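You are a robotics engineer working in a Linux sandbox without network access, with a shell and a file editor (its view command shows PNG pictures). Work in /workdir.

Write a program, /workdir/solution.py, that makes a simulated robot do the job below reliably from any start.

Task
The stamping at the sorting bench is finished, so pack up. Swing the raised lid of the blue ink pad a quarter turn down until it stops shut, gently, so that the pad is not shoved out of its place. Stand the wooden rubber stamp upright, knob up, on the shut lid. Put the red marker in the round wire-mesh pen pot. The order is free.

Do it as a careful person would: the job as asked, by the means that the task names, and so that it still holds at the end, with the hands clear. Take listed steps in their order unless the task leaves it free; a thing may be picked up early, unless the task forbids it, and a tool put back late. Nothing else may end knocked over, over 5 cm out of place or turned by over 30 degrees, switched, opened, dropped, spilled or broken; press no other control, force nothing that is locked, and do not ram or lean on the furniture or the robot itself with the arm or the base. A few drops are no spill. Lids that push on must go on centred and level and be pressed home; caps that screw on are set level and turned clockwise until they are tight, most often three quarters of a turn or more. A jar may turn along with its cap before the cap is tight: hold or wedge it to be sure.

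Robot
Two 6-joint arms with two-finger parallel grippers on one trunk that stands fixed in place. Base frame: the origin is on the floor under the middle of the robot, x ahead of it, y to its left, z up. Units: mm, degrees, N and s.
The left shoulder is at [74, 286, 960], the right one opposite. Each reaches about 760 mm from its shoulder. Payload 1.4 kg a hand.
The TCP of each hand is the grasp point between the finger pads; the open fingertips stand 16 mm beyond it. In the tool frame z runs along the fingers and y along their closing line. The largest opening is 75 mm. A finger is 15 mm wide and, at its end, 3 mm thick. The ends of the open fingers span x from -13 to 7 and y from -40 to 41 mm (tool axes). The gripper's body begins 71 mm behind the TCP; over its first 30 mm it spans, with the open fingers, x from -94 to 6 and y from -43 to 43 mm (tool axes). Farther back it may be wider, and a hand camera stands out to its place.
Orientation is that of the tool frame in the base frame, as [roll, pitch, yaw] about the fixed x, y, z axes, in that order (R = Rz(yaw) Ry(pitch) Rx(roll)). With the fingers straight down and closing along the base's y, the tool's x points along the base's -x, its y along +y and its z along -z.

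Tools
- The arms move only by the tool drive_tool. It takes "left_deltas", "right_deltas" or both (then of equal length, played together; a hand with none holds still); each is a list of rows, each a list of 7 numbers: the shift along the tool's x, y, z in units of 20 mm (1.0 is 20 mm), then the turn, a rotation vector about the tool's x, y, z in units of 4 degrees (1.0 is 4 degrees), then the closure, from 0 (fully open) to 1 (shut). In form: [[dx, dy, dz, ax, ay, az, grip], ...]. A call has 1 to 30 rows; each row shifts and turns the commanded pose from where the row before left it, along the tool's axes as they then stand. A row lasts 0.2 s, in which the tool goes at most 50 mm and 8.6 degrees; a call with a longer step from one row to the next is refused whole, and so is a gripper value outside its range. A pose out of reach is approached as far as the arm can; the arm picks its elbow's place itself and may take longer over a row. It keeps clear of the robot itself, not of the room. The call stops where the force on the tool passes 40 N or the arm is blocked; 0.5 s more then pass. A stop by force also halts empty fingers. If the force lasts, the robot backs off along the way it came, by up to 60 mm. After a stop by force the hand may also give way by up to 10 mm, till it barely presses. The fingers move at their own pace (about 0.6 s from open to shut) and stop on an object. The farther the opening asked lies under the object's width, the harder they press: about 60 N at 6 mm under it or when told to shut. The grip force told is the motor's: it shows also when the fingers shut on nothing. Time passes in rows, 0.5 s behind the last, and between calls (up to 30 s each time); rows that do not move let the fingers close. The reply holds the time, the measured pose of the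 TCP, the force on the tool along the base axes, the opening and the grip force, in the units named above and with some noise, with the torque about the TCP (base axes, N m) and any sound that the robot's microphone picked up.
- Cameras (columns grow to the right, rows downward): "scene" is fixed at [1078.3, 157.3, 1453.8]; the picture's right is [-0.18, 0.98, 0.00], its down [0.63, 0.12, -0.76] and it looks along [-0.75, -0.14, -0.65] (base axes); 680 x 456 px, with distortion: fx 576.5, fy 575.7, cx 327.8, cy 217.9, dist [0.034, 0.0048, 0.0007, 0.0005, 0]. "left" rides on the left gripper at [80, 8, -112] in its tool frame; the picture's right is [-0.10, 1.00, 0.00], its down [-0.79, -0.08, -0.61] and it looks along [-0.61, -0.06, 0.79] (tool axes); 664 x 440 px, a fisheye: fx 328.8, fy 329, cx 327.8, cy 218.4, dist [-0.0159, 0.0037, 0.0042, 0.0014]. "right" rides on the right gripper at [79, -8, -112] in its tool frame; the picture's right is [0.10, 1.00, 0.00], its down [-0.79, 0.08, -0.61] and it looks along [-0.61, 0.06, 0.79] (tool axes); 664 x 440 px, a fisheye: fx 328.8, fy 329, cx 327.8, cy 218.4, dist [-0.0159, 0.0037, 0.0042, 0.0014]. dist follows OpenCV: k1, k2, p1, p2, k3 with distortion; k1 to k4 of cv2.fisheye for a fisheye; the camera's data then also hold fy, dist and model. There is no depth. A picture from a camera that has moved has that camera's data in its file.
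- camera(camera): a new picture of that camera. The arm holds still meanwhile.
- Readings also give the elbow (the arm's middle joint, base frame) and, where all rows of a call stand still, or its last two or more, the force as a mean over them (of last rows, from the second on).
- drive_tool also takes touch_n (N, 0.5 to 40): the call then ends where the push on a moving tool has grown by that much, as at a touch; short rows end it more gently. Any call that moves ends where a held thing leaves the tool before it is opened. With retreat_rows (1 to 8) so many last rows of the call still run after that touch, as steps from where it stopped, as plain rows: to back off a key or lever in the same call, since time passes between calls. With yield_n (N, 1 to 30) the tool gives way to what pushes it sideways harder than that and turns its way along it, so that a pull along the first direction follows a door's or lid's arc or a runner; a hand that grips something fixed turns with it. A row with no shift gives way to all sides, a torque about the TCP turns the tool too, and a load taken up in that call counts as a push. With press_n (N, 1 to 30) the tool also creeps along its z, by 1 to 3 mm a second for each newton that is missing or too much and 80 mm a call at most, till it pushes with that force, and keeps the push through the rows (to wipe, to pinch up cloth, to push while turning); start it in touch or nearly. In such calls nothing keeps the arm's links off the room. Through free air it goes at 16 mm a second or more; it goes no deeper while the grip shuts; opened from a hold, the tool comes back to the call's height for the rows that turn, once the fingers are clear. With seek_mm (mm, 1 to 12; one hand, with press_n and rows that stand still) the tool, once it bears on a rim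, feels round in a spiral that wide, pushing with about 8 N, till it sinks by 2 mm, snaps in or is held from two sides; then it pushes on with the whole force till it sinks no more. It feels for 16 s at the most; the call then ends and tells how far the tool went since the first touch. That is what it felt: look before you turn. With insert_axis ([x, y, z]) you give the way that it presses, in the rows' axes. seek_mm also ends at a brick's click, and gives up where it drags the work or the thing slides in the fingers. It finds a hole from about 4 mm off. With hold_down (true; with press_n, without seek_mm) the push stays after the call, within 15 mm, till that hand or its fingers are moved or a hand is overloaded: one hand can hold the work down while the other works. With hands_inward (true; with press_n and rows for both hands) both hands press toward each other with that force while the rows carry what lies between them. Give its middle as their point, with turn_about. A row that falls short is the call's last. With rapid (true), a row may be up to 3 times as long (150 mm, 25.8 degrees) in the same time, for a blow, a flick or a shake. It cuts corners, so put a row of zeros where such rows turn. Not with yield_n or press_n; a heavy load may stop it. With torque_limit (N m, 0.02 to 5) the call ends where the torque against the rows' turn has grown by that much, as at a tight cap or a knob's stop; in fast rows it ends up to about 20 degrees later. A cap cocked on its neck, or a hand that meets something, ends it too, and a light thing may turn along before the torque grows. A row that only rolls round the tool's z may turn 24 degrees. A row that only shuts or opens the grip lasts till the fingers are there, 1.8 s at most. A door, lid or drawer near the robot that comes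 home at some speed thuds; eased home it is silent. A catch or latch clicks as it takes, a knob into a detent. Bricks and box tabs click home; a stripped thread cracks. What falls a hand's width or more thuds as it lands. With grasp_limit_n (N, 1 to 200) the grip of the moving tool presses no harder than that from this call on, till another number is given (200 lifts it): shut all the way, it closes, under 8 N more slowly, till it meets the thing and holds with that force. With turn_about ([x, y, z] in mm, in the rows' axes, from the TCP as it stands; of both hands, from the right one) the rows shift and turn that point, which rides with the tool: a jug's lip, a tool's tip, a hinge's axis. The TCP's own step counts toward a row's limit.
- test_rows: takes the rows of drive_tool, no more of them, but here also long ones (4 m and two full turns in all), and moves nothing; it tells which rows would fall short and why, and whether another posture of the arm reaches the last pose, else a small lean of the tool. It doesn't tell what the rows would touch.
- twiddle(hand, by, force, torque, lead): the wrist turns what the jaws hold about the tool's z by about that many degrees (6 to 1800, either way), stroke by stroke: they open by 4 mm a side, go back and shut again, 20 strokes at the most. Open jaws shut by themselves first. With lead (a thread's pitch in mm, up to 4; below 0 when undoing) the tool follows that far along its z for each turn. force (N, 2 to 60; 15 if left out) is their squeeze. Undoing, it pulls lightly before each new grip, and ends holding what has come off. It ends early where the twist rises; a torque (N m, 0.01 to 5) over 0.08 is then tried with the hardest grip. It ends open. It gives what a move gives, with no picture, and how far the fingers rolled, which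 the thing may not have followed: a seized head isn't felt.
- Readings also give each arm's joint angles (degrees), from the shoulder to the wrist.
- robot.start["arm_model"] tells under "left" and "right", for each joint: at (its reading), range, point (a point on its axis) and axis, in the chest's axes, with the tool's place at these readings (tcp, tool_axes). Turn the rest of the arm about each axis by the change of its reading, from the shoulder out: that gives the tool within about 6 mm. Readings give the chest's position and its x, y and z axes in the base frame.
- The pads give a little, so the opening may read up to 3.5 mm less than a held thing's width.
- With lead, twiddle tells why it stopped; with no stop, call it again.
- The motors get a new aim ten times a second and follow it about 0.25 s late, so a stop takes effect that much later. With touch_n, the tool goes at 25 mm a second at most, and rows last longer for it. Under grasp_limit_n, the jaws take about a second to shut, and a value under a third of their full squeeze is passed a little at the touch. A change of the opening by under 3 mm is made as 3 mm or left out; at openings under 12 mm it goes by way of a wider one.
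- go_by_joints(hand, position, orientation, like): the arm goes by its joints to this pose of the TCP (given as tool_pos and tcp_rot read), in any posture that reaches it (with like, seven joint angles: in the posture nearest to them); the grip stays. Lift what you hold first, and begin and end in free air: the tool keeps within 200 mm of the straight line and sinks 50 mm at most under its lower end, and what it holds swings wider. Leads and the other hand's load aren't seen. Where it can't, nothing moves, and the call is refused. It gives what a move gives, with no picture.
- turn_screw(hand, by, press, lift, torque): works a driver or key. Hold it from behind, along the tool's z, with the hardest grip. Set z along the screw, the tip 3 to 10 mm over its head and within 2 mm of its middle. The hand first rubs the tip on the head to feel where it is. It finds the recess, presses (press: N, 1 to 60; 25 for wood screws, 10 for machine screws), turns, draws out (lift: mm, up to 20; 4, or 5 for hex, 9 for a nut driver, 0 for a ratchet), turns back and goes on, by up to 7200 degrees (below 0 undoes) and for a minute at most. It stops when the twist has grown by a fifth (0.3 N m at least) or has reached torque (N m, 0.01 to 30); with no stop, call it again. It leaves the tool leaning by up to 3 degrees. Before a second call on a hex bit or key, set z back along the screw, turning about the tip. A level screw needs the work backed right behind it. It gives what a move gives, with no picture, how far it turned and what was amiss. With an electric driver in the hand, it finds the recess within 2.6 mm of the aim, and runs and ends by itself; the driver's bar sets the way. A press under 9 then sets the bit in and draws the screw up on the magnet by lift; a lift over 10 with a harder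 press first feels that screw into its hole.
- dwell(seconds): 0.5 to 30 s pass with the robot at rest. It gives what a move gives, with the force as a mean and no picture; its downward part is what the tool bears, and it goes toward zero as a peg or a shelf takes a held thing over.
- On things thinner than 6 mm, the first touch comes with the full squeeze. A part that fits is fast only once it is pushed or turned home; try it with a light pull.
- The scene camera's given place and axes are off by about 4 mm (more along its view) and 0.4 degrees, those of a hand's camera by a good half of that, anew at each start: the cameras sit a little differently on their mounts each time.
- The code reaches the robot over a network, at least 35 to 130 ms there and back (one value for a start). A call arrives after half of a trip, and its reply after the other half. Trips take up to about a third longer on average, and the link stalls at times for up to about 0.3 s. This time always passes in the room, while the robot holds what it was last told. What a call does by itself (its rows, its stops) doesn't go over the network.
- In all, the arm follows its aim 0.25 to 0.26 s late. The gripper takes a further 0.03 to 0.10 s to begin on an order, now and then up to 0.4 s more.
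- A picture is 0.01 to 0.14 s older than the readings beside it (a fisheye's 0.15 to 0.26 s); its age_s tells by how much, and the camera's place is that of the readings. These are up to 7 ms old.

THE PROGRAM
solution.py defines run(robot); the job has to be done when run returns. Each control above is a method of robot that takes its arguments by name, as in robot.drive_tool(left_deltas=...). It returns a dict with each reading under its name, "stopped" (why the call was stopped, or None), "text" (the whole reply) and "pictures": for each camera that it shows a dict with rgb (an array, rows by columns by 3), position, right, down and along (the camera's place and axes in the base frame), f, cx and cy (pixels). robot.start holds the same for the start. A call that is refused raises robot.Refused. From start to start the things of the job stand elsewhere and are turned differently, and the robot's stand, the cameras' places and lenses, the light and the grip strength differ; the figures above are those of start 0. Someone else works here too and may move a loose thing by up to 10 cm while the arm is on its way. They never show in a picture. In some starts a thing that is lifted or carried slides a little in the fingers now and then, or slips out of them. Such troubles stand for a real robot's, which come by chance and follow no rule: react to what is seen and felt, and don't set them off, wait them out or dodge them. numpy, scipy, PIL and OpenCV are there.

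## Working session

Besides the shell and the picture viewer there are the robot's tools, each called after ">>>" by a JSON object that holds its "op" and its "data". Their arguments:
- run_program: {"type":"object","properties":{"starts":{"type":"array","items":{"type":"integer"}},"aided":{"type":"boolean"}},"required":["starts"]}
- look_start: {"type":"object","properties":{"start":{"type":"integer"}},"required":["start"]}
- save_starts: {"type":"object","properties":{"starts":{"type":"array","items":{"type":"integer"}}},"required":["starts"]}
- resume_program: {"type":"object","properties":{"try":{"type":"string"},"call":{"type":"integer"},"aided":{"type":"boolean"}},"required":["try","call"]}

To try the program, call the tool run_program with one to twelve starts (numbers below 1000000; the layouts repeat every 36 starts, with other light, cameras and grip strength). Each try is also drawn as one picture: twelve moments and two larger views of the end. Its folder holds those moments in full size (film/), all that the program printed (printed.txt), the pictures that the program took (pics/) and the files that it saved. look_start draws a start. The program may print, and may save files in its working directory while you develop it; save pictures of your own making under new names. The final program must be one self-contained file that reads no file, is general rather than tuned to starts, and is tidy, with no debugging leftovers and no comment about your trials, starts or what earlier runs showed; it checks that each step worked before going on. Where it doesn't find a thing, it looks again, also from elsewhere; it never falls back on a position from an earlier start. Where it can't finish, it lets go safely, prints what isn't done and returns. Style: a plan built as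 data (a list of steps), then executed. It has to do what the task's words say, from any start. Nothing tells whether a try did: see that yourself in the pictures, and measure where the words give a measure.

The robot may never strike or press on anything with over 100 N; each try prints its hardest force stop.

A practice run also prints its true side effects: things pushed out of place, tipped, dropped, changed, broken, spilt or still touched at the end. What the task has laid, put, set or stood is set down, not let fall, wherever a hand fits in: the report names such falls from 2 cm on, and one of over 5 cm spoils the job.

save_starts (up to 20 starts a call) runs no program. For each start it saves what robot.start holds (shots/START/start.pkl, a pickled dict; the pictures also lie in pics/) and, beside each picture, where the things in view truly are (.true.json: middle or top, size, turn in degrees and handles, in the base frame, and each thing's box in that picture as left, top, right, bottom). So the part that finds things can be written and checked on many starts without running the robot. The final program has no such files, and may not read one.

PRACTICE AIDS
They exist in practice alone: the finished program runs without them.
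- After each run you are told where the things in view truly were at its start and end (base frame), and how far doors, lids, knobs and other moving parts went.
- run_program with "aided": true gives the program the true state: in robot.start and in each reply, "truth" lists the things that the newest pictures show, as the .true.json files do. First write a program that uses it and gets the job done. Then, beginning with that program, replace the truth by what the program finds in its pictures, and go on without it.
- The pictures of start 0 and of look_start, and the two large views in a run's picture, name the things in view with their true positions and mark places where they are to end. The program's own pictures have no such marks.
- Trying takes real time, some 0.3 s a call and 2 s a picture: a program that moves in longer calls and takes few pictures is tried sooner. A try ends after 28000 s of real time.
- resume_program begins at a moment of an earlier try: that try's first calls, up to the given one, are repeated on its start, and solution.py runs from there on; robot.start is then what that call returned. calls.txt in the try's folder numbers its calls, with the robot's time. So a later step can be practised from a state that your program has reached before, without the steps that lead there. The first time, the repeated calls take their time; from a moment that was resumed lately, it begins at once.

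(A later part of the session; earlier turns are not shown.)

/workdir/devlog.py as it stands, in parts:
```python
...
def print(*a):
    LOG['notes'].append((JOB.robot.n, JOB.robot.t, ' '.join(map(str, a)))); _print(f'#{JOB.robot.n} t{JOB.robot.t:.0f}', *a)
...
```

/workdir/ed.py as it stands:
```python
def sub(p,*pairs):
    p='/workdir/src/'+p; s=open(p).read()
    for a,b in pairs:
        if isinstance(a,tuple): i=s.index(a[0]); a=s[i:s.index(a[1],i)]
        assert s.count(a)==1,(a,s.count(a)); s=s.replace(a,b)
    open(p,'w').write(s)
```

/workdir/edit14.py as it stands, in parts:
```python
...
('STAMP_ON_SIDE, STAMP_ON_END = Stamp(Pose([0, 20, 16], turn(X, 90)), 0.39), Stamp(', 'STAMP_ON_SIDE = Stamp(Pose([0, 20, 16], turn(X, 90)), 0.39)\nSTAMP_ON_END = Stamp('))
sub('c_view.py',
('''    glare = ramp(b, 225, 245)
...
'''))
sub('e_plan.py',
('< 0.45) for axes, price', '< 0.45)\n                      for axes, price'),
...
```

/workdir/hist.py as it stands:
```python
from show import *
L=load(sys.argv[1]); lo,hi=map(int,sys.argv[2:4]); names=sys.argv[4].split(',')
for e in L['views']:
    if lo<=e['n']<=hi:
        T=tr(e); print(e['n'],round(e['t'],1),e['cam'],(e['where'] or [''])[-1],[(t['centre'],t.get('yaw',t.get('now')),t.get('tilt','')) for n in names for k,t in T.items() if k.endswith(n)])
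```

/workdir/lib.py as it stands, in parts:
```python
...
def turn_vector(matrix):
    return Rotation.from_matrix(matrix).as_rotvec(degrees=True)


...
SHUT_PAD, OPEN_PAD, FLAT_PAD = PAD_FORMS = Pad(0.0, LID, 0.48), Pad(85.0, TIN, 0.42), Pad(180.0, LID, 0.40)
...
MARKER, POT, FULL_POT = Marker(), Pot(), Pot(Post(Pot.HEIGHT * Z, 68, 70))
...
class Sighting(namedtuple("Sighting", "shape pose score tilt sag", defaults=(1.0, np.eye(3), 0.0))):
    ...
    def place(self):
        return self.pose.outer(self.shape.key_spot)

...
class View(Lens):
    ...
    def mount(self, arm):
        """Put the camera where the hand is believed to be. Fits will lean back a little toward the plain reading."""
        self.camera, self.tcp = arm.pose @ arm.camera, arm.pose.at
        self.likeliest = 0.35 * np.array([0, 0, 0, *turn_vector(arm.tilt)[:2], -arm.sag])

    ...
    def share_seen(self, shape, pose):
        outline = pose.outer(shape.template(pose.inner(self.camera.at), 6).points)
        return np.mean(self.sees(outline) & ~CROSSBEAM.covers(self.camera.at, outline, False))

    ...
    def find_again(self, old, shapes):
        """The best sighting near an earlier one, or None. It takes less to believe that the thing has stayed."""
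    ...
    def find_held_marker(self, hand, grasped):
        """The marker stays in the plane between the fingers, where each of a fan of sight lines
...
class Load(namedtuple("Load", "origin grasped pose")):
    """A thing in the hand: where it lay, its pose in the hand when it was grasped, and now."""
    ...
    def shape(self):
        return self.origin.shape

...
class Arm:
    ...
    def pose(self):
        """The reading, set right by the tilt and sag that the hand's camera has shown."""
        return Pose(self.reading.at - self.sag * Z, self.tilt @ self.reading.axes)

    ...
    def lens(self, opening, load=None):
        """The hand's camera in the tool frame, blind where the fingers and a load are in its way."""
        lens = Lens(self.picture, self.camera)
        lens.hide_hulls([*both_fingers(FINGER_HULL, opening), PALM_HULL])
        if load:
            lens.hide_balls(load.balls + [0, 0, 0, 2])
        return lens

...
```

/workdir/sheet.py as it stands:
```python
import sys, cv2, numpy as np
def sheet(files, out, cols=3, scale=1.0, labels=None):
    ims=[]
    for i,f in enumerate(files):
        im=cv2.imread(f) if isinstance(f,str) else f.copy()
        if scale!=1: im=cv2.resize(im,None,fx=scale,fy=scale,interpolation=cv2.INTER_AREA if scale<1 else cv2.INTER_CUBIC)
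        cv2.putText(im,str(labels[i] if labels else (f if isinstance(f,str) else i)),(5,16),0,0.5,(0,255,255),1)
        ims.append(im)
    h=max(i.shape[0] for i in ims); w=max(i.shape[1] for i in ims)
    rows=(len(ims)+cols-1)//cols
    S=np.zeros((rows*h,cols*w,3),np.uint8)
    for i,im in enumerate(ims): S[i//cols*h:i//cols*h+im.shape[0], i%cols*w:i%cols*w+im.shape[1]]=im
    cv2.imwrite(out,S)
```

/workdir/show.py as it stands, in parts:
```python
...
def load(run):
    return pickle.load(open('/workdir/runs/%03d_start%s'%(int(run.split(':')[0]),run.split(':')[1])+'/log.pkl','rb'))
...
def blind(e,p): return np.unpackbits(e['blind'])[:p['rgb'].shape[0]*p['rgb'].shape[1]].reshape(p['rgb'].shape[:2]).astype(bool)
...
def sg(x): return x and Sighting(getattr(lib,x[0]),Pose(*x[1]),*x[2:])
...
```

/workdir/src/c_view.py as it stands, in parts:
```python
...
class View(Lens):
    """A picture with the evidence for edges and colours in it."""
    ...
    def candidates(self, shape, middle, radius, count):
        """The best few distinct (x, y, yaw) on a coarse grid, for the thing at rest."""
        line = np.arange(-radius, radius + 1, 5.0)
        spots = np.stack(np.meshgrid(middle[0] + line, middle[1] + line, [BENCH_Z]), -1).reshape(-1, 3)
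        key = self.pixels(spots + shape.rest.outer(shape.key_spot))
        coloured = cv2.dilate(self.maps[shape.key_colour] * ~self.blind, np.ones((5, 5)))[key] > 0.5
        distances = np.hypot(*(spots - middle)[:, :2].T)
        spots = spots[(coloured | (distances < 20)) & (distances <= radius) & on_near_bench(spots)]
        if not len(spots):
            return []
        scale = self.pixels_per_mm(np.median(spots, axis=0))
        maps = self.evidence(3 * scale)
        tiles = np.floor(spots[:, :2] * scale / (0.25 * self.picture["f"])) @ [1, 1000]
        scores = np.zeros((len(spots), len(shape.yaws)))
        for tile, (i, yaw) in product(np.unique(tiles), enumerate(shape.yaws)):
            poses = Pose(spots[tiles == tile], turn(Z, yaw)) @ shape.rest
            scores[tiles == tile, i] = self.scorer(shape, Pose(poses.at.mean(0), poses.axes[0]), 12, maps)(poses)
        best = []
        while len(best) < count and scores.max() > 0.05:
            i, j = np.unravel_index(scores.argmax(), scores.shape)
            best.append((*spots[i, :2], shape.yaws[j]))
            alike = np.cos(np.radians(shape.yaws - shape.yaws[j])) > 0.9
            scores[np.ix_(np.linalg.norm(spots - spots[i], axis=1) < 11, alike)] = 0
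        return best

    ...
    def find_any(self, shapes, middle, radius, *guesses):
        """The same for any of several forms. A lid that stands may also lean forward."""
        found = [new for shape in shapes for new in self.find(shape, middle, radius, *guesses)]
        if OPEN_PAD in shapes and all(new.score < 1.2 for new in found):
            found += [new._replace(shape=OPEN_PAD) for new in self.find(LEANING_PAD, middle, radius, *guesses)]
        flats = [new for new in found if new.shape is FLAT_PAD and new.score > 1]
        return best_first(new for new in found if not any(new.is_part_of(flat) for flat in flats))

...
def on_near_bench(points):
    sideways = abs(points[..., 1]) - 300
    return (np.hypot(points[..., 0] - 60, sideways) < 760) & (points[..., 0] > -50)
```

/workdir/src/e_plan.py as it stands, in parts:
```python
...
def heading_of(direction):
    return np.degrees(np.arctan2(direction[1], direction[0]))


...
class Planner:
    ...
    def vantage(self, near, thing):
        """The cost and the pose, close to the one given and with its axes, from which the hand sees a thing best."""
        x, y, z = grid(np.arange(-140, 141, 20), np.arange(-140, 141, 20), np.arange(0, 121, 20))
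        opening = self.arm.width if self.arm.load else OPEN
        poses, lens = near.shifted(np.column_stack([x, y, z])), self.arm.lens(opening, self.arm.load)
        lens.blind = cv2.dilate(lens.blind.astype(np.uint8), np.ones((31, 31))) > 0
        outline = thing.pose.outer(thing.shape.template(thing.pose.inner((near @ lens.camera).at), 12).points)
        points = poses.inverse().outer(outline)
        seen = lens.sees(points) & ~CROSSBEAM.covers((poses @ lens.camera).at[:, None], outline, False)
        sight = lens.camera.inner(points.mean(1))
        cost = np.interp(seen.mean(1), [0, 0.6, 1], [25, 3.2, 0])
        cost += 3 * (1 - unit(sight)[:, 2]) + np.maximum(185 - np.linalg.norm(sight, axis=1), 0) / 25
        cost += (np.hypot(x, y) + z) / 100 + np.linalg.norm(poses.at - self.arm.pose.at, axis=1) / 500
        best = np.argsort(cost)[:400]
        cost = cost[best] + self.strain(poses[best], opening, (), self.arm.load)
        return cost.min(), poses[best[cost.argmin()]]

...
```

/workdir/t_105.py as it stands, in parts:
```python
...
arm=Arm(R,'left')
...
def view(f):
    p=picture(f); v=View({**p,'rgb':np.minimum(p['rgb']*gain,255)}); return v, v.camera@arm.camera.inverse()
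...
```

```bash
cd /workdir && export OMP_NUM_THREADS=1 OPENBLAS_NUM_THREADS=1 && cat >> t_105.py <<'E'
L=load('092:105')
e=[e for e in L['views'] if e['where'][-2:]==['set_down','look'] and e['cam']!='scene'][0]
a=e['arms']['left']; old=sg(e['things']['pen pot']); print(e['n'],a['reading'][0],turn_vector(a['tilt']),a['sag'],old.place,[ (x['share'],x['new'][2],turn_vector(x['new'][3]).round(1)) for x in e['finds']])
for f in ('073_left','077_left','081_left'):
  for tilt in (turn_vector(a['tilt']),[0,0,0],[4,0,0],[0,4,0],[-4,0,0],[0,-4,0],[4,4,0]):
    v,hand=view(f); arm.reading=hand; arm.tilt=Rotation.from_rotvec(tilt,degrees=True).as_matrix(); arm.sag=a['sag']; v.mount(arm)
    H=v.find_held_marker(arm.pose,G); v.blind=arm.lens(13,Load(mk,G,H)).blind
    n=v.find_again(old,[POT]); print(f,np.round(tilt,1),round(v.share_seen(POT,old.pose),2),n and (n.place.round(),round(n.score,2),turn_vector(n.tilt).round(1)))
E
python3 t_105.py | tail -22; python3 show.py 075:2065 views "[163,168]" 1; python3 show.py 075:2065 finds 160 175 | cut -c1-170; python3 hist.py 075:2065 150 175 pad
```

```text
61 [401.28275092 187.06167977 974.82910071] [3.38692161 1.85068893 0.05485143] 2.653090957129685 [508.9204642  132.45921384 722.        ] [(None, 2.18151868838403, array([-5.4,  1.5,  0. ])), (0.8536585365853658, 2.18151868838403, array([-5.4,  1.5,  0. ]))]
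073_left [3.4 1.9 0.1] 0.77 (array([496., 135., 722.]), 1.27, array([-4.3, -2.1,  0. ]))
073_left [0 0 0] 0.65 (array([497., 128., 722.]), 1.49, array([-2.8, -0.5,  0. ]))
073_left [4 0 0] 0.74 (array([499., 132., 722.]), 1.35, array([-5.6, -1. ,  0. ]))
073_left [0 4 0] 0.77 (array([496., 130., 722.]), 1.38, array([-2.3, -4.5,  0. ]))
073_left [-4  0  0] 0.51 (array([498., 128., 722.]), 1.45, array([ 1.1, -0.6,  0. ]))
073_left [ 0 -4  0] 0.43 (array([499., 130., 722.]), 1.44, array([-2.2,  3.1,  0. ]))
073_left [4 4 0] 0.8 None
077_left [3.4 1.9 0.1] 0.78 (array([475., 156., 722.]), 1.01, array([-0.8,  1.2,  0. ]))
077_left [0 0 0] 0.68 (array([497., 128., 722.]), 1.54, array([-2.5, -0.5,  0. ]))
077_left [4 0 0] 0.74 (array([498., 136., 722.]), 1.36, array([-4.6, -1. ,  0. ]))
077_left [0 4 0] 0.78 (array([495., 130., 722.]), 1.45, array([-2.6, -4.1,  0. ]))
077_left [-4  0  0] 0.56 (array([496., 127., 722.]), 1.59, array([ 1. , -0.2,  0. ]))
077_left [ 0 -4  0] 0.49 (array([498., 128., 722.]), 1.57, array([-2.6,  3.4,  0. ]))
077_left [4 4 0] 0.83 None
081_left [3.4 1.9 0.1] 0.74 (array([490., 135., 722.]), 0.99, array([-4.8, -1.6,  0. ]))
081_left [0 0 0] 0.59 (array([496., 134., 722.]), 1.22, array([-1., -1.,  0.]))
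081_left [4 0 0] 0.71 (array([496., 136., 722.]), 1.07, array([-4.3, -0.9,  0. ]))
081_left [0 4 0] 0.76 (array([471., 135., 722.]), 1.05, array([-3.5,  0.9,  0. ]))
081_left [-4  0  0] 0.49 (array([497., 130., 722.]), 1.21, array([ 1.9, -1. ,  0. ]))
081_left [ 0 -4  0] 0.39 (array([498., 135., 722.]), 1.23, array([-0.5,  2.6,  0. ]))
081_left [4 4 0] 0.79 None
[163, 168]
160 scene set_down/glance any None share None -> ('FULL_POT', [465, -75, 722], 1.99, 'tilt', 0.0, 'sag', 0.1) off None {'FULL_POT': 1.99} 
160 scene set_down/glance again FULL_POT share 1.0 -> ('FULL_POT', [465, -75, 722], 1.99, 'tilt', 0.0, 'sag', 0.1) off 8 {} 
160 scene set_down/glance any None share None -> ('SHUT_PAD', [178, -419, 728], 0.32, 'tilt', 0.0, 'sag', 0.0) off None {'SHUT_PAD': 0.32} 
160 scene set_down/glance again SHUT_PAD share 0.69 -> None off None {} 
162 scene look/glance any None share None -> ('FULL_POT', [465, -75, 722], 1.98, 'tilt', 0.0, 'sag', 0.2) off None {'FULL_POT': 1.98} 
162 scene look/glance again FULL_POT share 1.0 -> ('FULL_POT', [465, -75, 722], 1.98, 'tilt', 0.0, 'sag', 0.2) off 8 {} 
163 right set_down/look any None share None -> ('SHUT_PAD', [178, -410, 728], 0.91, 'tilt', 3.5, 'sag', -1.7) off None {'SHUT_PAD': 0.91} 
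163 right set_down/look again SHUT_PAD share 0.81 -> None off None {} 
165 scene set_down/glance any None share None -> ('FULL_POT', [465, -74, 722], 2.01, 'tilt', 0.0, 'sag', 0.1) off None {'FULL_POT': 2.01} 
165 scene set_down/glance again FULL_POT share 1.0 -> ('FULL_POT', [465, -74, 722], 2.01, 'tilt', 0.0, 'sag', 0.1) off 8 {} 
165 scene set_down/glance any None share None -> ('SHUT_PAD', [177, -419, 728], 0.39, 'tilt', 0.0, 'sag', 0.0) off None {'SHUT_PAD': 0.39} 
165 scene set_down/glance again SHUT_PAD share 0.74 -> None off None {} 
167 scene look/glance any None share None -> ('FULL_POT', [465, -74, 722], 2.01, 'tilt', 0.0, 'sag', 0.1) off None {'FULL_POT': 2.01} 
167 scene look/glance again FULL_POT share 1.0 -> ('FULL_POT', [465, -74, 722], 2.01, 'tilt', 0.0, 'sag', 0.1) off 8 {} 
168 right set_down/look any None share None -> ('SHUT_PAD', [179, -410, 728], 0.87, 'tilt', 2.6, 'sag', -2.7) off None {'SHUT_PAD': 0.87} 
168 right set_down/look again SHUT_PAD share 0.81 -> None off None {} 
170 scene set_down/glance any None share None -> ('FULL_POT', [465, -74, 722], 2.01, 'tilt', 0.0, 'sag', 0.1) off None {'FULL_POT': 2.01} 
170 scene set_down/glance again FULL_POT share 1.0 -> ('FULL_POT', [465, -74, 722], 2.01, 'tilt', 0.0, 'sag', 0.1) off 8 {} 
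170 scene set_down/glance any None share None -> ('SHUT_PAD', [176, -418, 728], 0.41, 'tilt', 0.0, 'sag', 0.0) off None {'SHUT_PAD': 0.41} 
170 scene set_down/glance again SHUT_PAD share 0.74 -> None off None {} 
172 scene look/glance any None share None -> ('FULL_POT', [465, -74, 722], 1.97, 'tilt', 0.0, 'sag', 0.1) off None {'FULL_POT': 1.97} 
172 scene look/glance again FULL_POT share 1.0 -> ('FULL_POT', [465, -74, 722], 1.97, 'tilt', 0.0, 'sag', 0.1) off 8 {} 
173 right set_down/look any None share None -> ('SHUT_PAD', [178, -411, 728], 0.88, 'tilt', 3.3, 'sag', -2.8) off None {'SHUT_PAD': 0.88} 
173 right set_down/look again SHUT_PAD share 0.81 -> None off None {} 
175 scene set_down/glance any None share None -> ('FULL_POT', [465, -75, 722], 2.0, 'tilt', 0.0, 'sag', 0.1) off None {'FULL_POT': 2.0} 
175 scene set_down/glance again FULL_POT share 1.0 -> ('FULL_POT', [465, -75, 722], 2.0, 'tilt', 0.0, 'sag', 0.1) off 8 {} 
175 scene set_down/glance any None share None -> ('SHUT_PAD', [176, -418, 728], 0.39, 'tilt', 0.0, 'sag', 0.0) off None {'SHUT_PAD': 0.39} 
175 scene set_down/glance again SHUT_PAD share 0.74 -> None off None {} 
150 421.3 scene glance [([170.0, -403.0, 726.0], 146.0, 0)]
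151 421.3 right confirm [([170.0, -403.0, 726.0], 146.0, 0)]
156 426.2 scene glance [([170.0, -403.0, 726.0], 146.0, 0)]
157 426.2 right confirm [([170.0, -403.0, 726.0], 146.0, 0)]
160 432.1 scene glance [([170.0, -403.0, 726.0], 146.0, 0)]
162 434.2 scene glance [([170.0, -403.0, 726.0], 146.0, 0)]
163 434.2 right look [([170.0, -403.0, 726.0], 146.0, 0)]
165 437.8 scene glance [([170.0, -403.0, 726.0], 146.0, 0)]
167 440.2 scene glance [([170.0, -403.0, 726.0], 146.0, 0)]
168 440.2 right look [([170.0, -403.0, 726.0], 146.0, 0)]
170 443.6 scene glance [([170.0, -403.0, 726.0], 146.0, 0)]
172 446.0 scene glance [([170.0, -403.0, 726.0], 146.0, 0)]
173 446.0 right look [([170.0, -403.0, 726.0], 146.0, 0)]
175 449.4 scene glance [([170.0, -403.0, 726.0], 146.0, 0)]
```

View /workdir/v/s.png

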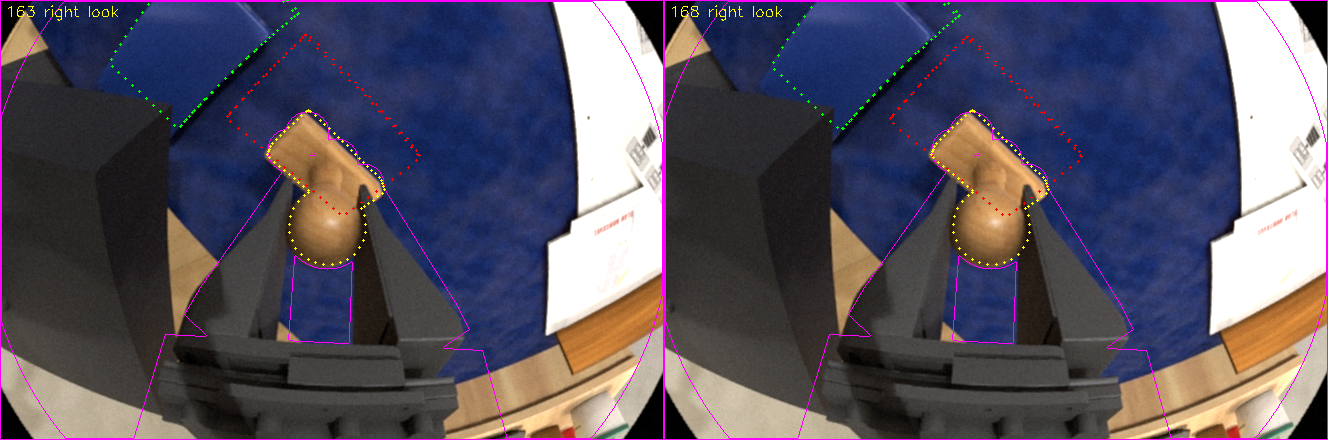

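```bash
cd /workdir && export OMP_NUM_THREADS=1 OPENBLAS_NUM_THREADS=1 && python3 - <<'E'
from ed import sub
sub('c_view.py',
("""        distances = np.hypot(*(spots - middle)[:, :2].T)
        spots = spots[(coloured | (distances < 20)) & (distances <= radius) & on_near_bench(spots)]
""","""        distances = np.hypot(*(spots - middle)[:, :2].T)
        near = distances < np.where(self.blind[key], 60, 20)
        spots = spots[(coloured | near) & (distances <= radius) & on_near_bench(spots)]
"""))
sub('e_plan.py',
('''        """The cost and the pose, close to the one given and with its axes, from which the hand sees a thing best."""
''','''        """The cost and the pose, close to the one given and with its axes, from which the hand sees a thing best.
        A thing that has just been missed is looked for from elsewhere."""
'''),
("""        cost += (np.hypot(x, y) + z) / 100 + np.linalg.norm(poses.at - self.arm.pose.at, axis=1) / 500
""","""        way = np.linalg.norm(poses.at - self.arm.pose.at, axis=1)
        cost += (np.hypot(x, y) + z) / 100 + way / 500 + 12 * (thing.score == 0) * (way < 70)
"""))
E
./build.sh; python3 t_105.py | tail -21; cat > t_pics.py <<'E'
"""track things in the scene pictures of an unlogged run"""
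from show import *
import json
run,name=sys.argv[1:3]; d=f'runs/{run}/pics/'
def picture(f):
    p=json.load(open(f[:-4]+'.json')); p['rgb']=cv2.imread(f)[:,:,::-1].copy(); return p
at=[*map(float,sys.argv[3:5]),720]
for f in sorted(glob.glob(d+'*_scene.png')):
    v=View(picture(f)); r=v.find_any([OPEN_PAD,SHUT_PAD],at,40)[:1]
    print(f[-13:-10],[(x.shape.lid_angle,x.place.round().tolist(),round(heading_of(x.pose.axes[:,0])),round(x.score,1)) for x in r if x.score>0.7],end='; ')
E
python3 t_pics.py 091_start102 pad 571 -94
```

```text
073_left [3.4 1.9 0.1] 0.77 (array([496., 135., 722.]), 1.35, array([-4.2, -1.9,  0. ]))
073_left [0 0 0] 0.65 (array([498., 129., 722.]), 1.44, array([-2.4, -0.7,  0. ]))
073_left [4 0 0] 0.74 (array([497., 135., 722.]), 1.35, array([-4.8, -0.5,  0. ]))
073_left [0 4 0] 0.77 (array([496., 128., 722.]), 1.4, array([-2.8, -4.2,  0. ]))
073_left [-4  0  0] 0.51 (array([497., 128., 722.]), 1.51, array([ 1.3, -0.6,  0. ]))
073_left [ 0 -4  0] 0.43 (array([499., 130., 722.]), 1.44, array([-2.2,  3.1,  0. ]))
073_left [4 4 0] 0.8 (array([491., 134., 722.]), 1.45, array([-5.2, -2.7,  0. ]))
077_left [3.4 1.9 0.1] 0.78 (array([496., 131., 722.]), 1.53, array([-5.5, -2.2,  0. ]))
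077_left [0 0 0] 0.68 (array([497., 128., 722.]), 1.59, array([-2.8, -0.4,  0. ]))
077_left [4 0 0] 0.74 (array([496., 135., 722.]), 1.46, array([-4.8, -0.2,  0. ]))
077_left [0 4 0] 0.78 (array([496., 128., 722.]), 1.54, array([-2.8, -4.2,  0. ]))
077_left [-4  0  0] 0.56 (array([496., 127., 722.]), 1.59, array([ 1. , -0.2,  0. ]))
077_left [ 0 -4  0] 0.49 (array([498., 128., 722.]), 1.57, array([-2.6,  3.4,  0. ]))
077_left [4 4 0] 0.83 (array([489., 134., 722.]), 1.54, array([-5.2, -2.5,  0. ]))
081_left [3.4 1.9 0.1] 0.74 (array([495., 137., 722.]), 1.21, array([-3.4, -2.6,  0. ]))
081_left [0 0 0] 0.59 (array([497., 135., 722.]), 1.22, array([-0.7, -1.2,  0. ]))
081_left [4 0 0] 0.71 (array([496., 136., 722.]), 1.21, array([-4.2, -0.9,  0. ]))
081_left [0 4 0] 0.76 (array([497., 129., 722.]), 1.18, array([-2.5, -4.8,  0. ]))
081_left [-4  0  0] 0.49 (array([493., 130., 722.]), 1.26, array([ 1.5, -0.1,  0. ]))
081_left [ 0 -4  0] 0.39 (array([498., 135., 722.]), 1.23, array([-0.5,  2.6,  0. ]))
081_left [4 4 0] 0.79 (array([488., 136., 722.]), 1.18, array([-4.9, -2.6,  0. ]))
000 [(85.0, [572.0, -93.0, 728.0], -26, 1.1)]; 004 [(85.0, [572.0, -93.0, 728.0], -26, 1.1)]; 012 [(85.0, [571.0, -93.0, 728.0], -26, 1.1)]; 016 [(85.0, [570.0, -93.0, 728.0], -27, 1.1)]; 021 [(85.0, [570.0, -93.0, 728.0], -27, 1.0)]; 029 [(85.0, [571.0, -93.0, 728.0], -27, 0.9)]; 036 []; 039 [(0.0, [577.0, -78.0, 728.0], 159, 1.2)]; 041 [(0.0, [577.0, -78.0, 728.0], 159, 1.2)]; 044 [(0.0, [578.0, -78.0, 728.0], 159, 1.2)]; 049 [(0.0, [577.0, -78.0, 728.0], 159, 1.2)]; 052 [(0.0, [578.0, -78.0, 728.0], 159, 1.2)]; 065 [(0.0, [577.0, -78.0, 728.0], 159, 1.2)]; 069 [(0.0, [576.0, -78.0, 728.0], 159, 1.2)]; 073 [(0.0, [578.0, -78.0, 728.0], 159, 1.2)]; 076 [(0.0, [577.0, -78.0, 728.0], 159, 1.3)];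 101 [(0.0, [577.0, -78.0, 728.0], 159, 1.2)]; 110 [(0.0, [577.0, -78.0, 728.0], -21, 1.2)]; 112 [(0.0, [578.0, -78.0, 728.0], 159, 1.2)]; 114 [(0.0, [578.0, -78.0, 728.0], 159, 1.2)]; 118 [(0.0, [577.0, -78.0, 728.0], 159, 1.2)]; 122 [(0.0, [578.0, -78.0, 728.0], 159, 1.2)]; 126 [(0.0, [578.0, -78.0, 728.0], 159, 1.2)]; 130 [(0.0, [578.0, -78.0, 728.0], 159, 1.2)]; 132 [(0.0, [576.0, -79.0, 728.0], -21, 1.2)]; 135 []; 148 []; 
```

```bash
cd /workdir && python3 - <<'E'
from sheet import sheet
import cv2
d='runs/091_start102/pics/'
fs=['021_scene','029_scene','036_scene','022_left','030_left','040_left']
sheet([cv2.resize(cv2.imread(d+f+'.png')[200:420,60:390],None,fx=1.6,fy=1.6) if 'scene' in f else cv2.resize(cv2.imread(d+f+'.png'),None,fx=0.8,fy=0.8) for f in fs],'v/s.png',3,1.0,fs)
E
sed -n '10,34p' runs/091_start102/calls.txt | tr '\n' ';'; export OMP_NUM_THREADS=1; python3 show.py 092:102 moves 8 32 | cut -c1-120
```

```text
10 57.1 s drive_tool;11 57.2 s camera;12 58.6 s camera;13 63.1 s drive_tool;14 65.0 s drive_tool;15 65.1 s camera;16 66.5 s camera;17 70.8 s drive_tool;18 71.7 s drive_tool;19 72.5 s drive_tool;20 73.3 s drive_tool;21 74.1 s drive_tool;22 74.2 s camera;23 75.6 s camera;24 85.2 s drive_tool;25 86.3 s drive_tool;26 87.4 s drive_tool;27 89.2 s drive_tool;28 89.3 s camera;29 95.9 s drive_tool;30 96.0 s camera;31 97.4 s camera;32 101.6 s camera;33 107.1 s drive_tool;34 107.3 s camera;10 53.9 l 8 shut_lid/face/travel [511.9, -21.0, 849.7] lag [-2.6, 3.7, 2.3] 0.6 F [-4, 2, 1] w 75.1  
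13 59.1 l 4 shut_lid/travel/grip [514.3, -23.4, 851.4] lag [-0.2, 1.3, 4.0] 0.4 F [-1, 2, 2] w 0.0  
14 60.9 l 4 do/shut_lid/travel [591.6, -27.3, 850.6] lag [-1.1, -0.4, 5.8] 1.0 F [-14, 6, 0] w 0.0  
17 66.0 l 5 shut_lid/settle/settle [593.4, -29.4, 793.9] lag [0.0, -1.9, 6.0] 0.5 F [-12, 5, 2] w 0.0  
20 76.5 l 29 attempt/do/shut_lid [564.3, -105.1, 762.0] lag [-0.4, 2.7, 4.4] 0.5 F [-7, 5, 2] w 0.0  {'heard': 'thud'}
21 77.3 l 1 shut_lid/lower/lower [565.4, -107.7, 760.2] lag [0.6, 1.7, 5.6] 0.4 F [-7, 5, 2] w 0.0  
22 78.1 l 1 shut_lid/lower/lower [565.1, -107.9, 759.0] lag [0.4, 1.6, 7.4] 0.4 F [-7, 4, 2] w 0.0  
23 78.9 l 1 shut_lid/lower/lower [566.9, -109.1, 759.2] lag [2.3, 0.5, 10.6] 0.7 F [-2, 1, 2] w 0.0  
24 80.0 l 2 shut_lid/lower/lower [566.3, -109.3, 759.5] lag [1.7, 0.4, 3.3] 0.6 F [1, 0, 0] w 0.0  
25 81.8 l 6 attempt/do/shut_lid [562.5, -106.7, 801.3] lag [-2.0, 3.0, -14.9] 1.2 F [0, 0, -3] w 0.0  
27 87.8 l 17 check_lid/overlook/travel [477.7, -19.4, 845.1] lag [-1.1, 1.6, -8.5] 1.0 F [10, -6, -1] w 75.1  
31 98.3 l 12 pick/face/travel [446.9, 47.0, 832.3] lag [-2.8, -1.6, -5.2] 1.0 F [4, -5, -2] w 75.1  
```

View /workdir/v/s.png

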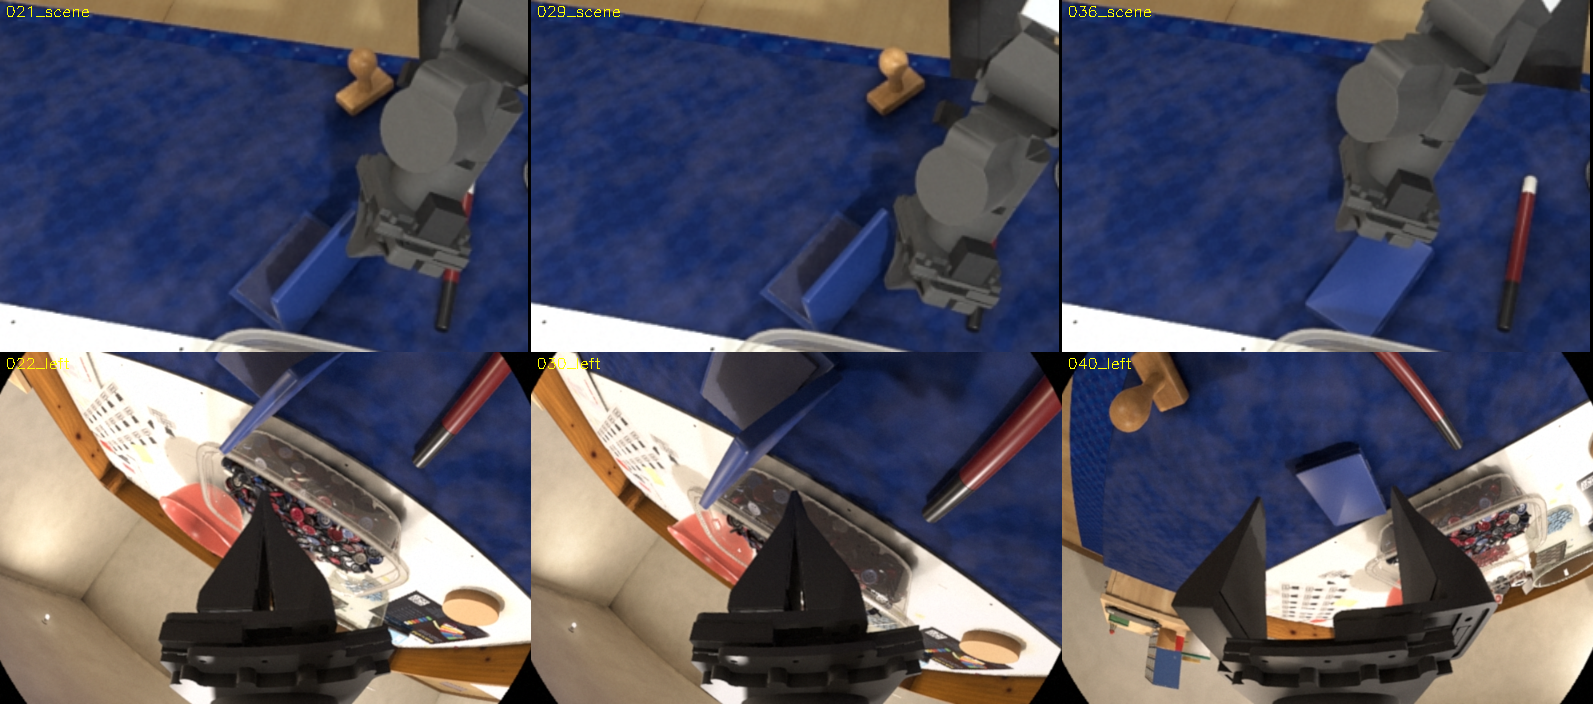

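```bash
cd /workdir && python3 - <<'E'
from sheet import sheet
import cv2
d='runs/091_start109/pics/'
fs=['175_right','181_right','184_right','198_right','204_right','197_scene']
sheet([d+f+'.png' for f in fs],'v/s.png',3,0.8,fs)
E
sed -n '158,187p' runs/091_start109/calls.txt | tr '\n' ';'
```

```text
158 305.7 s drive_tool;159 307.9 s drive_tool;160 307.9 s camera;161 315.8 s drive_tool;162 315.9 s camera;163 316.6 s camera;164 320.4 s drive_tool;165 320.4 s camera;166 321.2 s camera;167 323.3 s drive_tool;168 324.3 s drive_tool;169 325.2 s drive_tool;170 326.0 s drive_tool;171 326.7 s drive_tool;172 327.5 s drive_tool;173 328.2 s drive_tool;174 329.0 s drive_tool;175 329.8 s drive_tool;176 330.5 s drive_tool;177 331.3 s drive_tool;178 332.4 s drive_tool;179 332.5 s camera;180 333.2 s camera;181 335.8 s drive_tool;182 337.7 s drive_tool;183 339.7 s drive_tool;184 341.0 s drive_tool;185 343.2 s drive_tool;186 343.2 s camera;187 350.1 s drive_tool;
```

View /workdir/v/s.png

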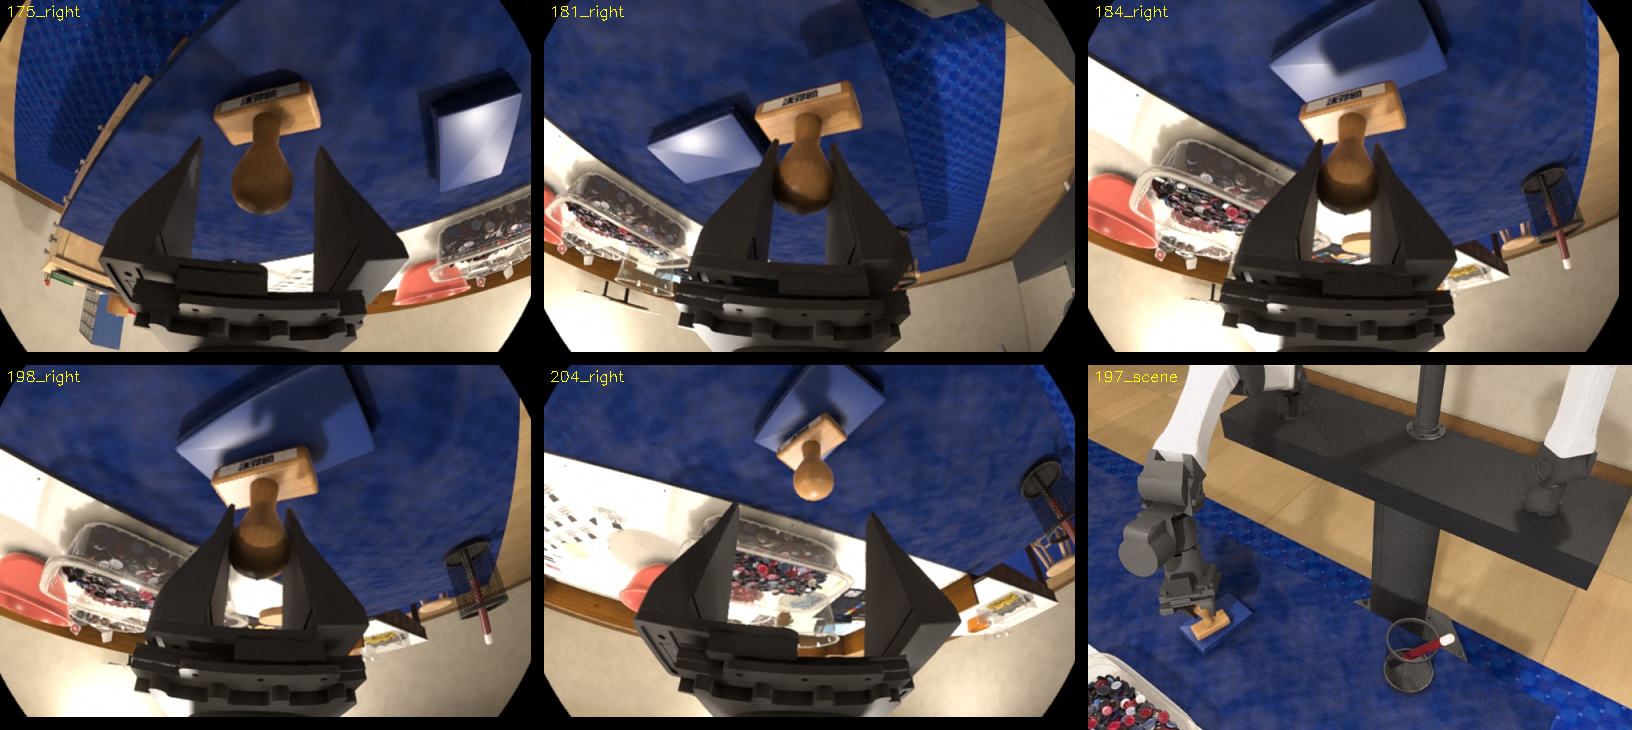

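```bash
cd /workdir; ls; cat build.sh mk.sh; wc -l src/*.py; diff -r src_v8 src | head -150
```

```text
bench.py
bench2.py
bench3.py
build.sh
bview.py
data.py
dev.py
devlog.py
e1.py
e2.py
e3.py
ed.py
edit1.py
edit10.py
edit11.py
edit12.py
edit13.py
edit14.py
edit2.py
edit3.py
edit4.py
edit5.py
edit6.py
edit7.py
edit8.py
edit9.py
exp1.py
exp10.py
exp11.py
exp12.py
exp13.py
exp14.py
exp15.py
exp16.py
exp17.py
exp18.py
exp19.py
exp2.py
exp20.py
exp21.py
exp22.py
exp23.py
exp24.py
exp3.py
exp4.py
exp5.py
exp6.py
exp7.py
exp8.py
exp9.py
f_job_old.py
gal.py
held.py
heldeval.py
heldfit.py
heldpics.py
heldprof.py
heldset.py
heldstat.py
hist.py
kin0.py
lib.py
lib_old.py
mk.sh
mkres.py
pics
rel.py
replay.py
runs
sheet.py
shots
show.py
solution.py
src
src_v1
src_v2
src_v3
src_v4
src_v5
src_v6
src_v7
src_v8
start0
t2.py
t3.py
t4.py
t5.py
t6.py
t7.py
t_105.py
t_b.py
t_c.py
t_cam.py
t_col.py
t_col2.py
t_drift.py
t_ease.py
t_false.py
t_fing.py
t_forms.py
t_forms2.py
t_forms3.py
t_forms4.py
t_forms5.py
t_forms6.py
t_forms7.py
t_fp.py
t_gaze.py
t_glare.py
t_hand.py
t_held.py
t_held2.py
t_inc.py
t_jumps.py
t_k.py
t_lift.py
t_lift2.py
t_low.py
t_lowf.py
t_moved.py
t_os.py
t_pics.py
t_pinch.py
t_pinch10.py
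t_pinch11.py
t_pinch2.py
t_pinch3.py
t_pinch4.py
t_pinch5.py
t_pinch6.py
t_pinch7.py
t_pinch8.py
t_pinch9.py
t_plan.py
t_plan2.py
t_plan3.py
t_push2.py
t_route.py
t_scene.py
t_scene2.py
t_shift.py
t_side.py
t_tmp.py
t_tmp2.py
t_touch.py
t_two.py
t_two_pass.py
t_van.py
t_wb.py
t_wb2.py
v
#!/bin/bash
cd /workdir; cat src/[a-z]_*.py > ${1:-lib.py}
#!/bin/bash
cd /workdir; ./build.sh; cat lib.py devlog.py $1 > solution.py; python -c "import solution"
  103 src/a_head.py
  206 src/b_shapes.py
  349 src/c_view.py
  257 src/d_arm.py
  352 src/e_plan.py
  496 src/f_job.py
 1763 total
diff -r src_v8/c_view.py src/c_view.py
215c215,216
<         spots = spots[(coloured | (distances < 20)) & (distances <= radius) & on_near_bench(spots)]
---
>         near = distances < np.where(self.blind[key], 60, 20)
>         spots = spots[(coloured | near) & (distances <= radius) & on_near_bench(spots)]
312c313
<         swing, slide, shift = grid(np.arange(-69, 70, 1.5), range(-18, 19, 3), np.arange(-4.5, 5, 1.5))
---
>         swing, slide, shift = grid(np.arange(-135, 136, 1.5), range(-24, 25, 3), np.arange(-4.5, 5, 1.5))
diff -r src_v8/e_plan.py src/e_plan.py
89a90,102
>     def crowding(self, poses, opening, touching=(), load=None):
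>         """A cost for how near each pose comes to anything. Only fingertips and load may near what is named."""
>         hand, links = self.arm.linkage.balls(self.arm.linkage.inverse(self.arm.as_read(poses))[0], opening)
>         held = (load.shape.name,) if load else ()
>         gaps = [self.clearance(hand[:, :2 * TIP_BALLS], (*touching, *held)),
>                 self.clearance(hand[:, 2 * TIP_BALLS:], held),
>                 self.clearance(links[:, 4:], held),
>                 np.linalg.norm(links[..., :3] - hand[:, -1:, :3], axis=-1).min(-1) - links[0, 0, 3] - hand[0, -1, 3]]
>         if load:
>             gaps.append(self.clearance(carried(poses, load.balls), (*touching, *held)))
>         cost = np.square(np.maximum(28 - np.array(gaps), 0) / 12).sum(0) + np.square(self.trespass(hand) / 15)
>         return cost + BARRED * (np.min(gaps, axis=0) < 1)
> 
91,92c104,105
<         """A cost for each pose, BARRED or more where it won't do. Only fingertips and load may near what is named."""
<         angles, slack = self.arm.linkage.inverse(self.arm.as_read(poses))
---
>         """The whole cost of each pose, BARRED or more where it won't do. A load is best kept over the bench."""
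>         slack = self.arm.linkage.inverse(self.arm.as_read(poses))[1]
98,105d110
<         if not able.any():
<             return cost
<         hand, links = self.arm.linkage.balls(angles[able], opening)
<         held = (load.shape.name,) if load else ()
<         gaps = [self.clearance(hand[:, :2 * TIP_BALLS], (*touching, *held)),
<                 self.clearance(hand[:, 2 * TIP_BALLS:], held),
<                 self.clearance(links[:, 4:], held),
<                 np.linalg.norm(links[..., :3] - hand[:, -1:, :3], axis=-1).min(-1) - links[0, 0, 3] - hand[0, -1, 3]]
107,112c112,114
<             burden = carried(poses[able], load.balls)
<             gaps.append(self.clearance(burden, (*touching, *held)))
<             cost[able] += np.square(np.maximum(self.among_things.beyond(burden.mean(1)) + 30, 0) / 30)
<         gaps = np.array(gaps)
<         cost[able] += np.square(np.maximum(28 - gaps, 0) / 12).sum(0) + BARRED * (gaps.min(0) < 1)
<         cost[able] += np.square(self.trespass(hand) / 15)
---
>             cost += np.square(np.maximum(self.among_things.beyond(carried(poses, load.balls).mean(-2)) + 30, 0) / 30)
>         if able.any():
>             cost[able] += self.crowding(poses[able], opening, touching, load)
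116c118,119
<         """A fine path to a pose: straight or by the joints, as low as is safe."""
---
>         """A fine path to a pose: up, across (straight or by the joints) and down, as low as is safe.
>         On the way across the hand trails below its aim, so that part needs the most room."""
128c131,132
<                 options.append((2 * excess.max() + (rise + fall) / 60 + 0.4 * by_joints, path))
---
>                 risk = min(self.crowding(across, opening, (), self.arm.load).max(), 10)
>                 options.append((2 * excess.max() + 12 * risk + (rise + fall) / 60 + 0.4 * by_joints, path))
132c136,137
<         """The cost and the pose, close to the one given and with its axes, from which the hand sees a thing best."""
---
>         """The cost and the pose, close to the one given and with its axes, from which the hand sees a thing best.
>         A thing that has just been missed is looked for from elsewhere."""
143c148,149
<         cost += (np.hypot(x, y) + z) / 100 + np.linalg.norm(poses.at - self.arm.pose.at, axis=1) / 500
---
>         way = np.linalg.norm(poses.at - self.arm.pose.at, axis=1)
>         cost += (np.hypot(x, y) + z) / 100 + way / 500 + 12 * (thing.score == 0) * (way < 70)
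```

```bash
cd /workdir; ./mk.sh && echo ok; cat devlog.py | head -80
```

```text
ok


# ======== development only
import pickle, time, traceback, sys
LOG = dict(views=[], moves=[], notes=[])
def _pp(p): return (np.array(p.at), np.array(p.axes))
def _sn(shape): return [k for k in 'OPEN_PAD LEANING_PAD FLAT_PAD SHUT_PAD MARKER POT FULL_POT STAMP STAMP_ON_LID STAMP_ON_SIDE STAMP_ON_END'.split() if globals()[k] is shape][0]
def _where(): return [f.name for f in traceback.extract_stack() if f.name in Job.__dict__ or f.name in ('lower', 'settle', 'grip')]
def _sg(s): return s and (_sn(s.shape), _pp(s.pose), s.score, s.tilt, s.sag)
class _Spy:
    def __init__(s, robot):
        s.robot, s.start, s.Refused, s.n, s.t = robot, robot.start, robot.Refused, 0, 0
        if len(s.start['pictures']) < 3: s.start = dict(s.start, pictures={c: s.camera(camera=c)['pictures'][c] for c in ('left', 'right', 'scene')})
    def camera(s, **k):
        s.n += 1; r = s.robot.camera(**k); s.last = r; s.t = r.get('t', s.t); return r
    def drive_tool(s, **k):
        s.n += 1; r = s.robot.drive_tool(**k); s.t = r['t']
        side = 'left' if 'left_deltas' in k else 'right'
        a = [x for x in JOB.arms if x.side == side][0]; aim = a.aim
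        for row in k[side + '_deltas']: aim = aim @ Pose(np.array(row[:3]) * 20, Rotation.from_rotvec(np.array(row[3:6]) * 4, degrees=True).as_matrix())
        LOG['moves'].append(dict(n=s.n, t=r['t'], side=side, aim=_pp(aim), rows=len(k[side + '_deltas']), pos=r[side + '_tool_pos'], rot=r[side + '_tcp_rot'], F=r[side + '_contact_force'], T=r[side + '_wrist_torque'],
            w=r[side + '_gripper_width'], g=r[side + '_grasp_force'], q=r[side + '_joint angles'], stopped=r['stopped'], where=_where(),
            extra={k: v for k, v in r.items() if not k.startswith(('left_', 'right_', 'right joints', 'left joints', 'chest')) and k not in ('text', 't', 'stopped', 'truth', 'pictures')}))
        return r
    def __getattr__(s, n): return getattr(s.robot, n)
_init = Job.__init__
def _i(self, robot):
    global JOB; JOB = self; _init(self, robot)
Job.__init__ = _i
_view = Job.view
def _v(self, arm=None):
    v = _view(self, arm)
    p = dict(v.picture); p['rgb'] = cv2.imencode('.png', np.asarray(p['rgb'], np.uint8))[1]
    v.entry = dict(n=self.robot.n, t=self.robot.t, cam=arm.side if arm else 'scene', picture=p, tcp=v.tcp, camera=_pp(v.camera), likeliest=v.likeliest, blind=np.packbits(v.blind), truth=self.robot.last.get('truth'), finds=[], notes=[],
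        arms={a.side: dict(reading=_pp(a.reading), pose=_pp(a.pose), tilt=a.tilt, sag=a.sag, width=a.width, angles=a.angles, load=a.load and (_sn(a.load.shape), _pp(a.load.pose), _pp(a.load.grasped))) for a in self.arms},
        things={n: _sg(s) for n, s in self.things.items()}, where=_where())
    LOG['views'].append(v.entry); return v
Job.view = _v
def _wrap(name):
    f = getattr(View, name)
    def w(self, *a):
        r = f(self, *a)
        if hasattr(self, 'entry'):
            if name == 'area': self.entry['notes'].append(f'area {r:.0f}')
            else:
                old = a[0] if name == 'find_again' else None
                self.entry['finds'].append(dict(kind=name, old=_sg(old), new=_sg(r[0] if name == 'find_any' and r else r or None), camera=_pp(self.camera), tcp=self.tcp, share=old and self.share_seen(old.shape, old.pose), offset=old and r and r.offset(old), all=self._all)); 
        self._all = []
        return r
    setattr(View, name, w)
for _n in ('find_again', 'find_any', 'area'): _wrap(_n)
_find = View.find
def _f(self, *a):
    r = _find(self, *a); self._all = getattr(self, '_all', []) + [_sg(x) for x in r]; return r
View.find = _f
_settle = Arm.settle
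def settle(self, target, within):
    try: _settle(self, target, within)
    finally: LOG.setdefault('settle', []).append((JOB.robot.n, _where(), self.pose.at - target.at, angle_between(self.pose, target)))
Arm.settle = settle
_lower = Arm.lower
def lower(self, *a, **k):
    r = _lower(self, *a, **k); LOG.setdefault('lower', []).append((JOB.robot.n, _where(), self.load and self.load.shape.name, r)); return r
Arm.lower = lower
_print = print
def print(*a):
    LOG['notes'].append((JOB.robot.n, JOB.robot.t, ' '.join(map(str, a)))); _print(f'#{JOB.robot.n} t{JOB.robot.t:.0f}', *a)
_run = run
def run(robot):
    try: _run(_Spy(robot))
    except Exception: traceback.print_exc(file=sys.stdout)
    finally: pickle.dump(LOG, open('log.pkl', 'wb'))
```

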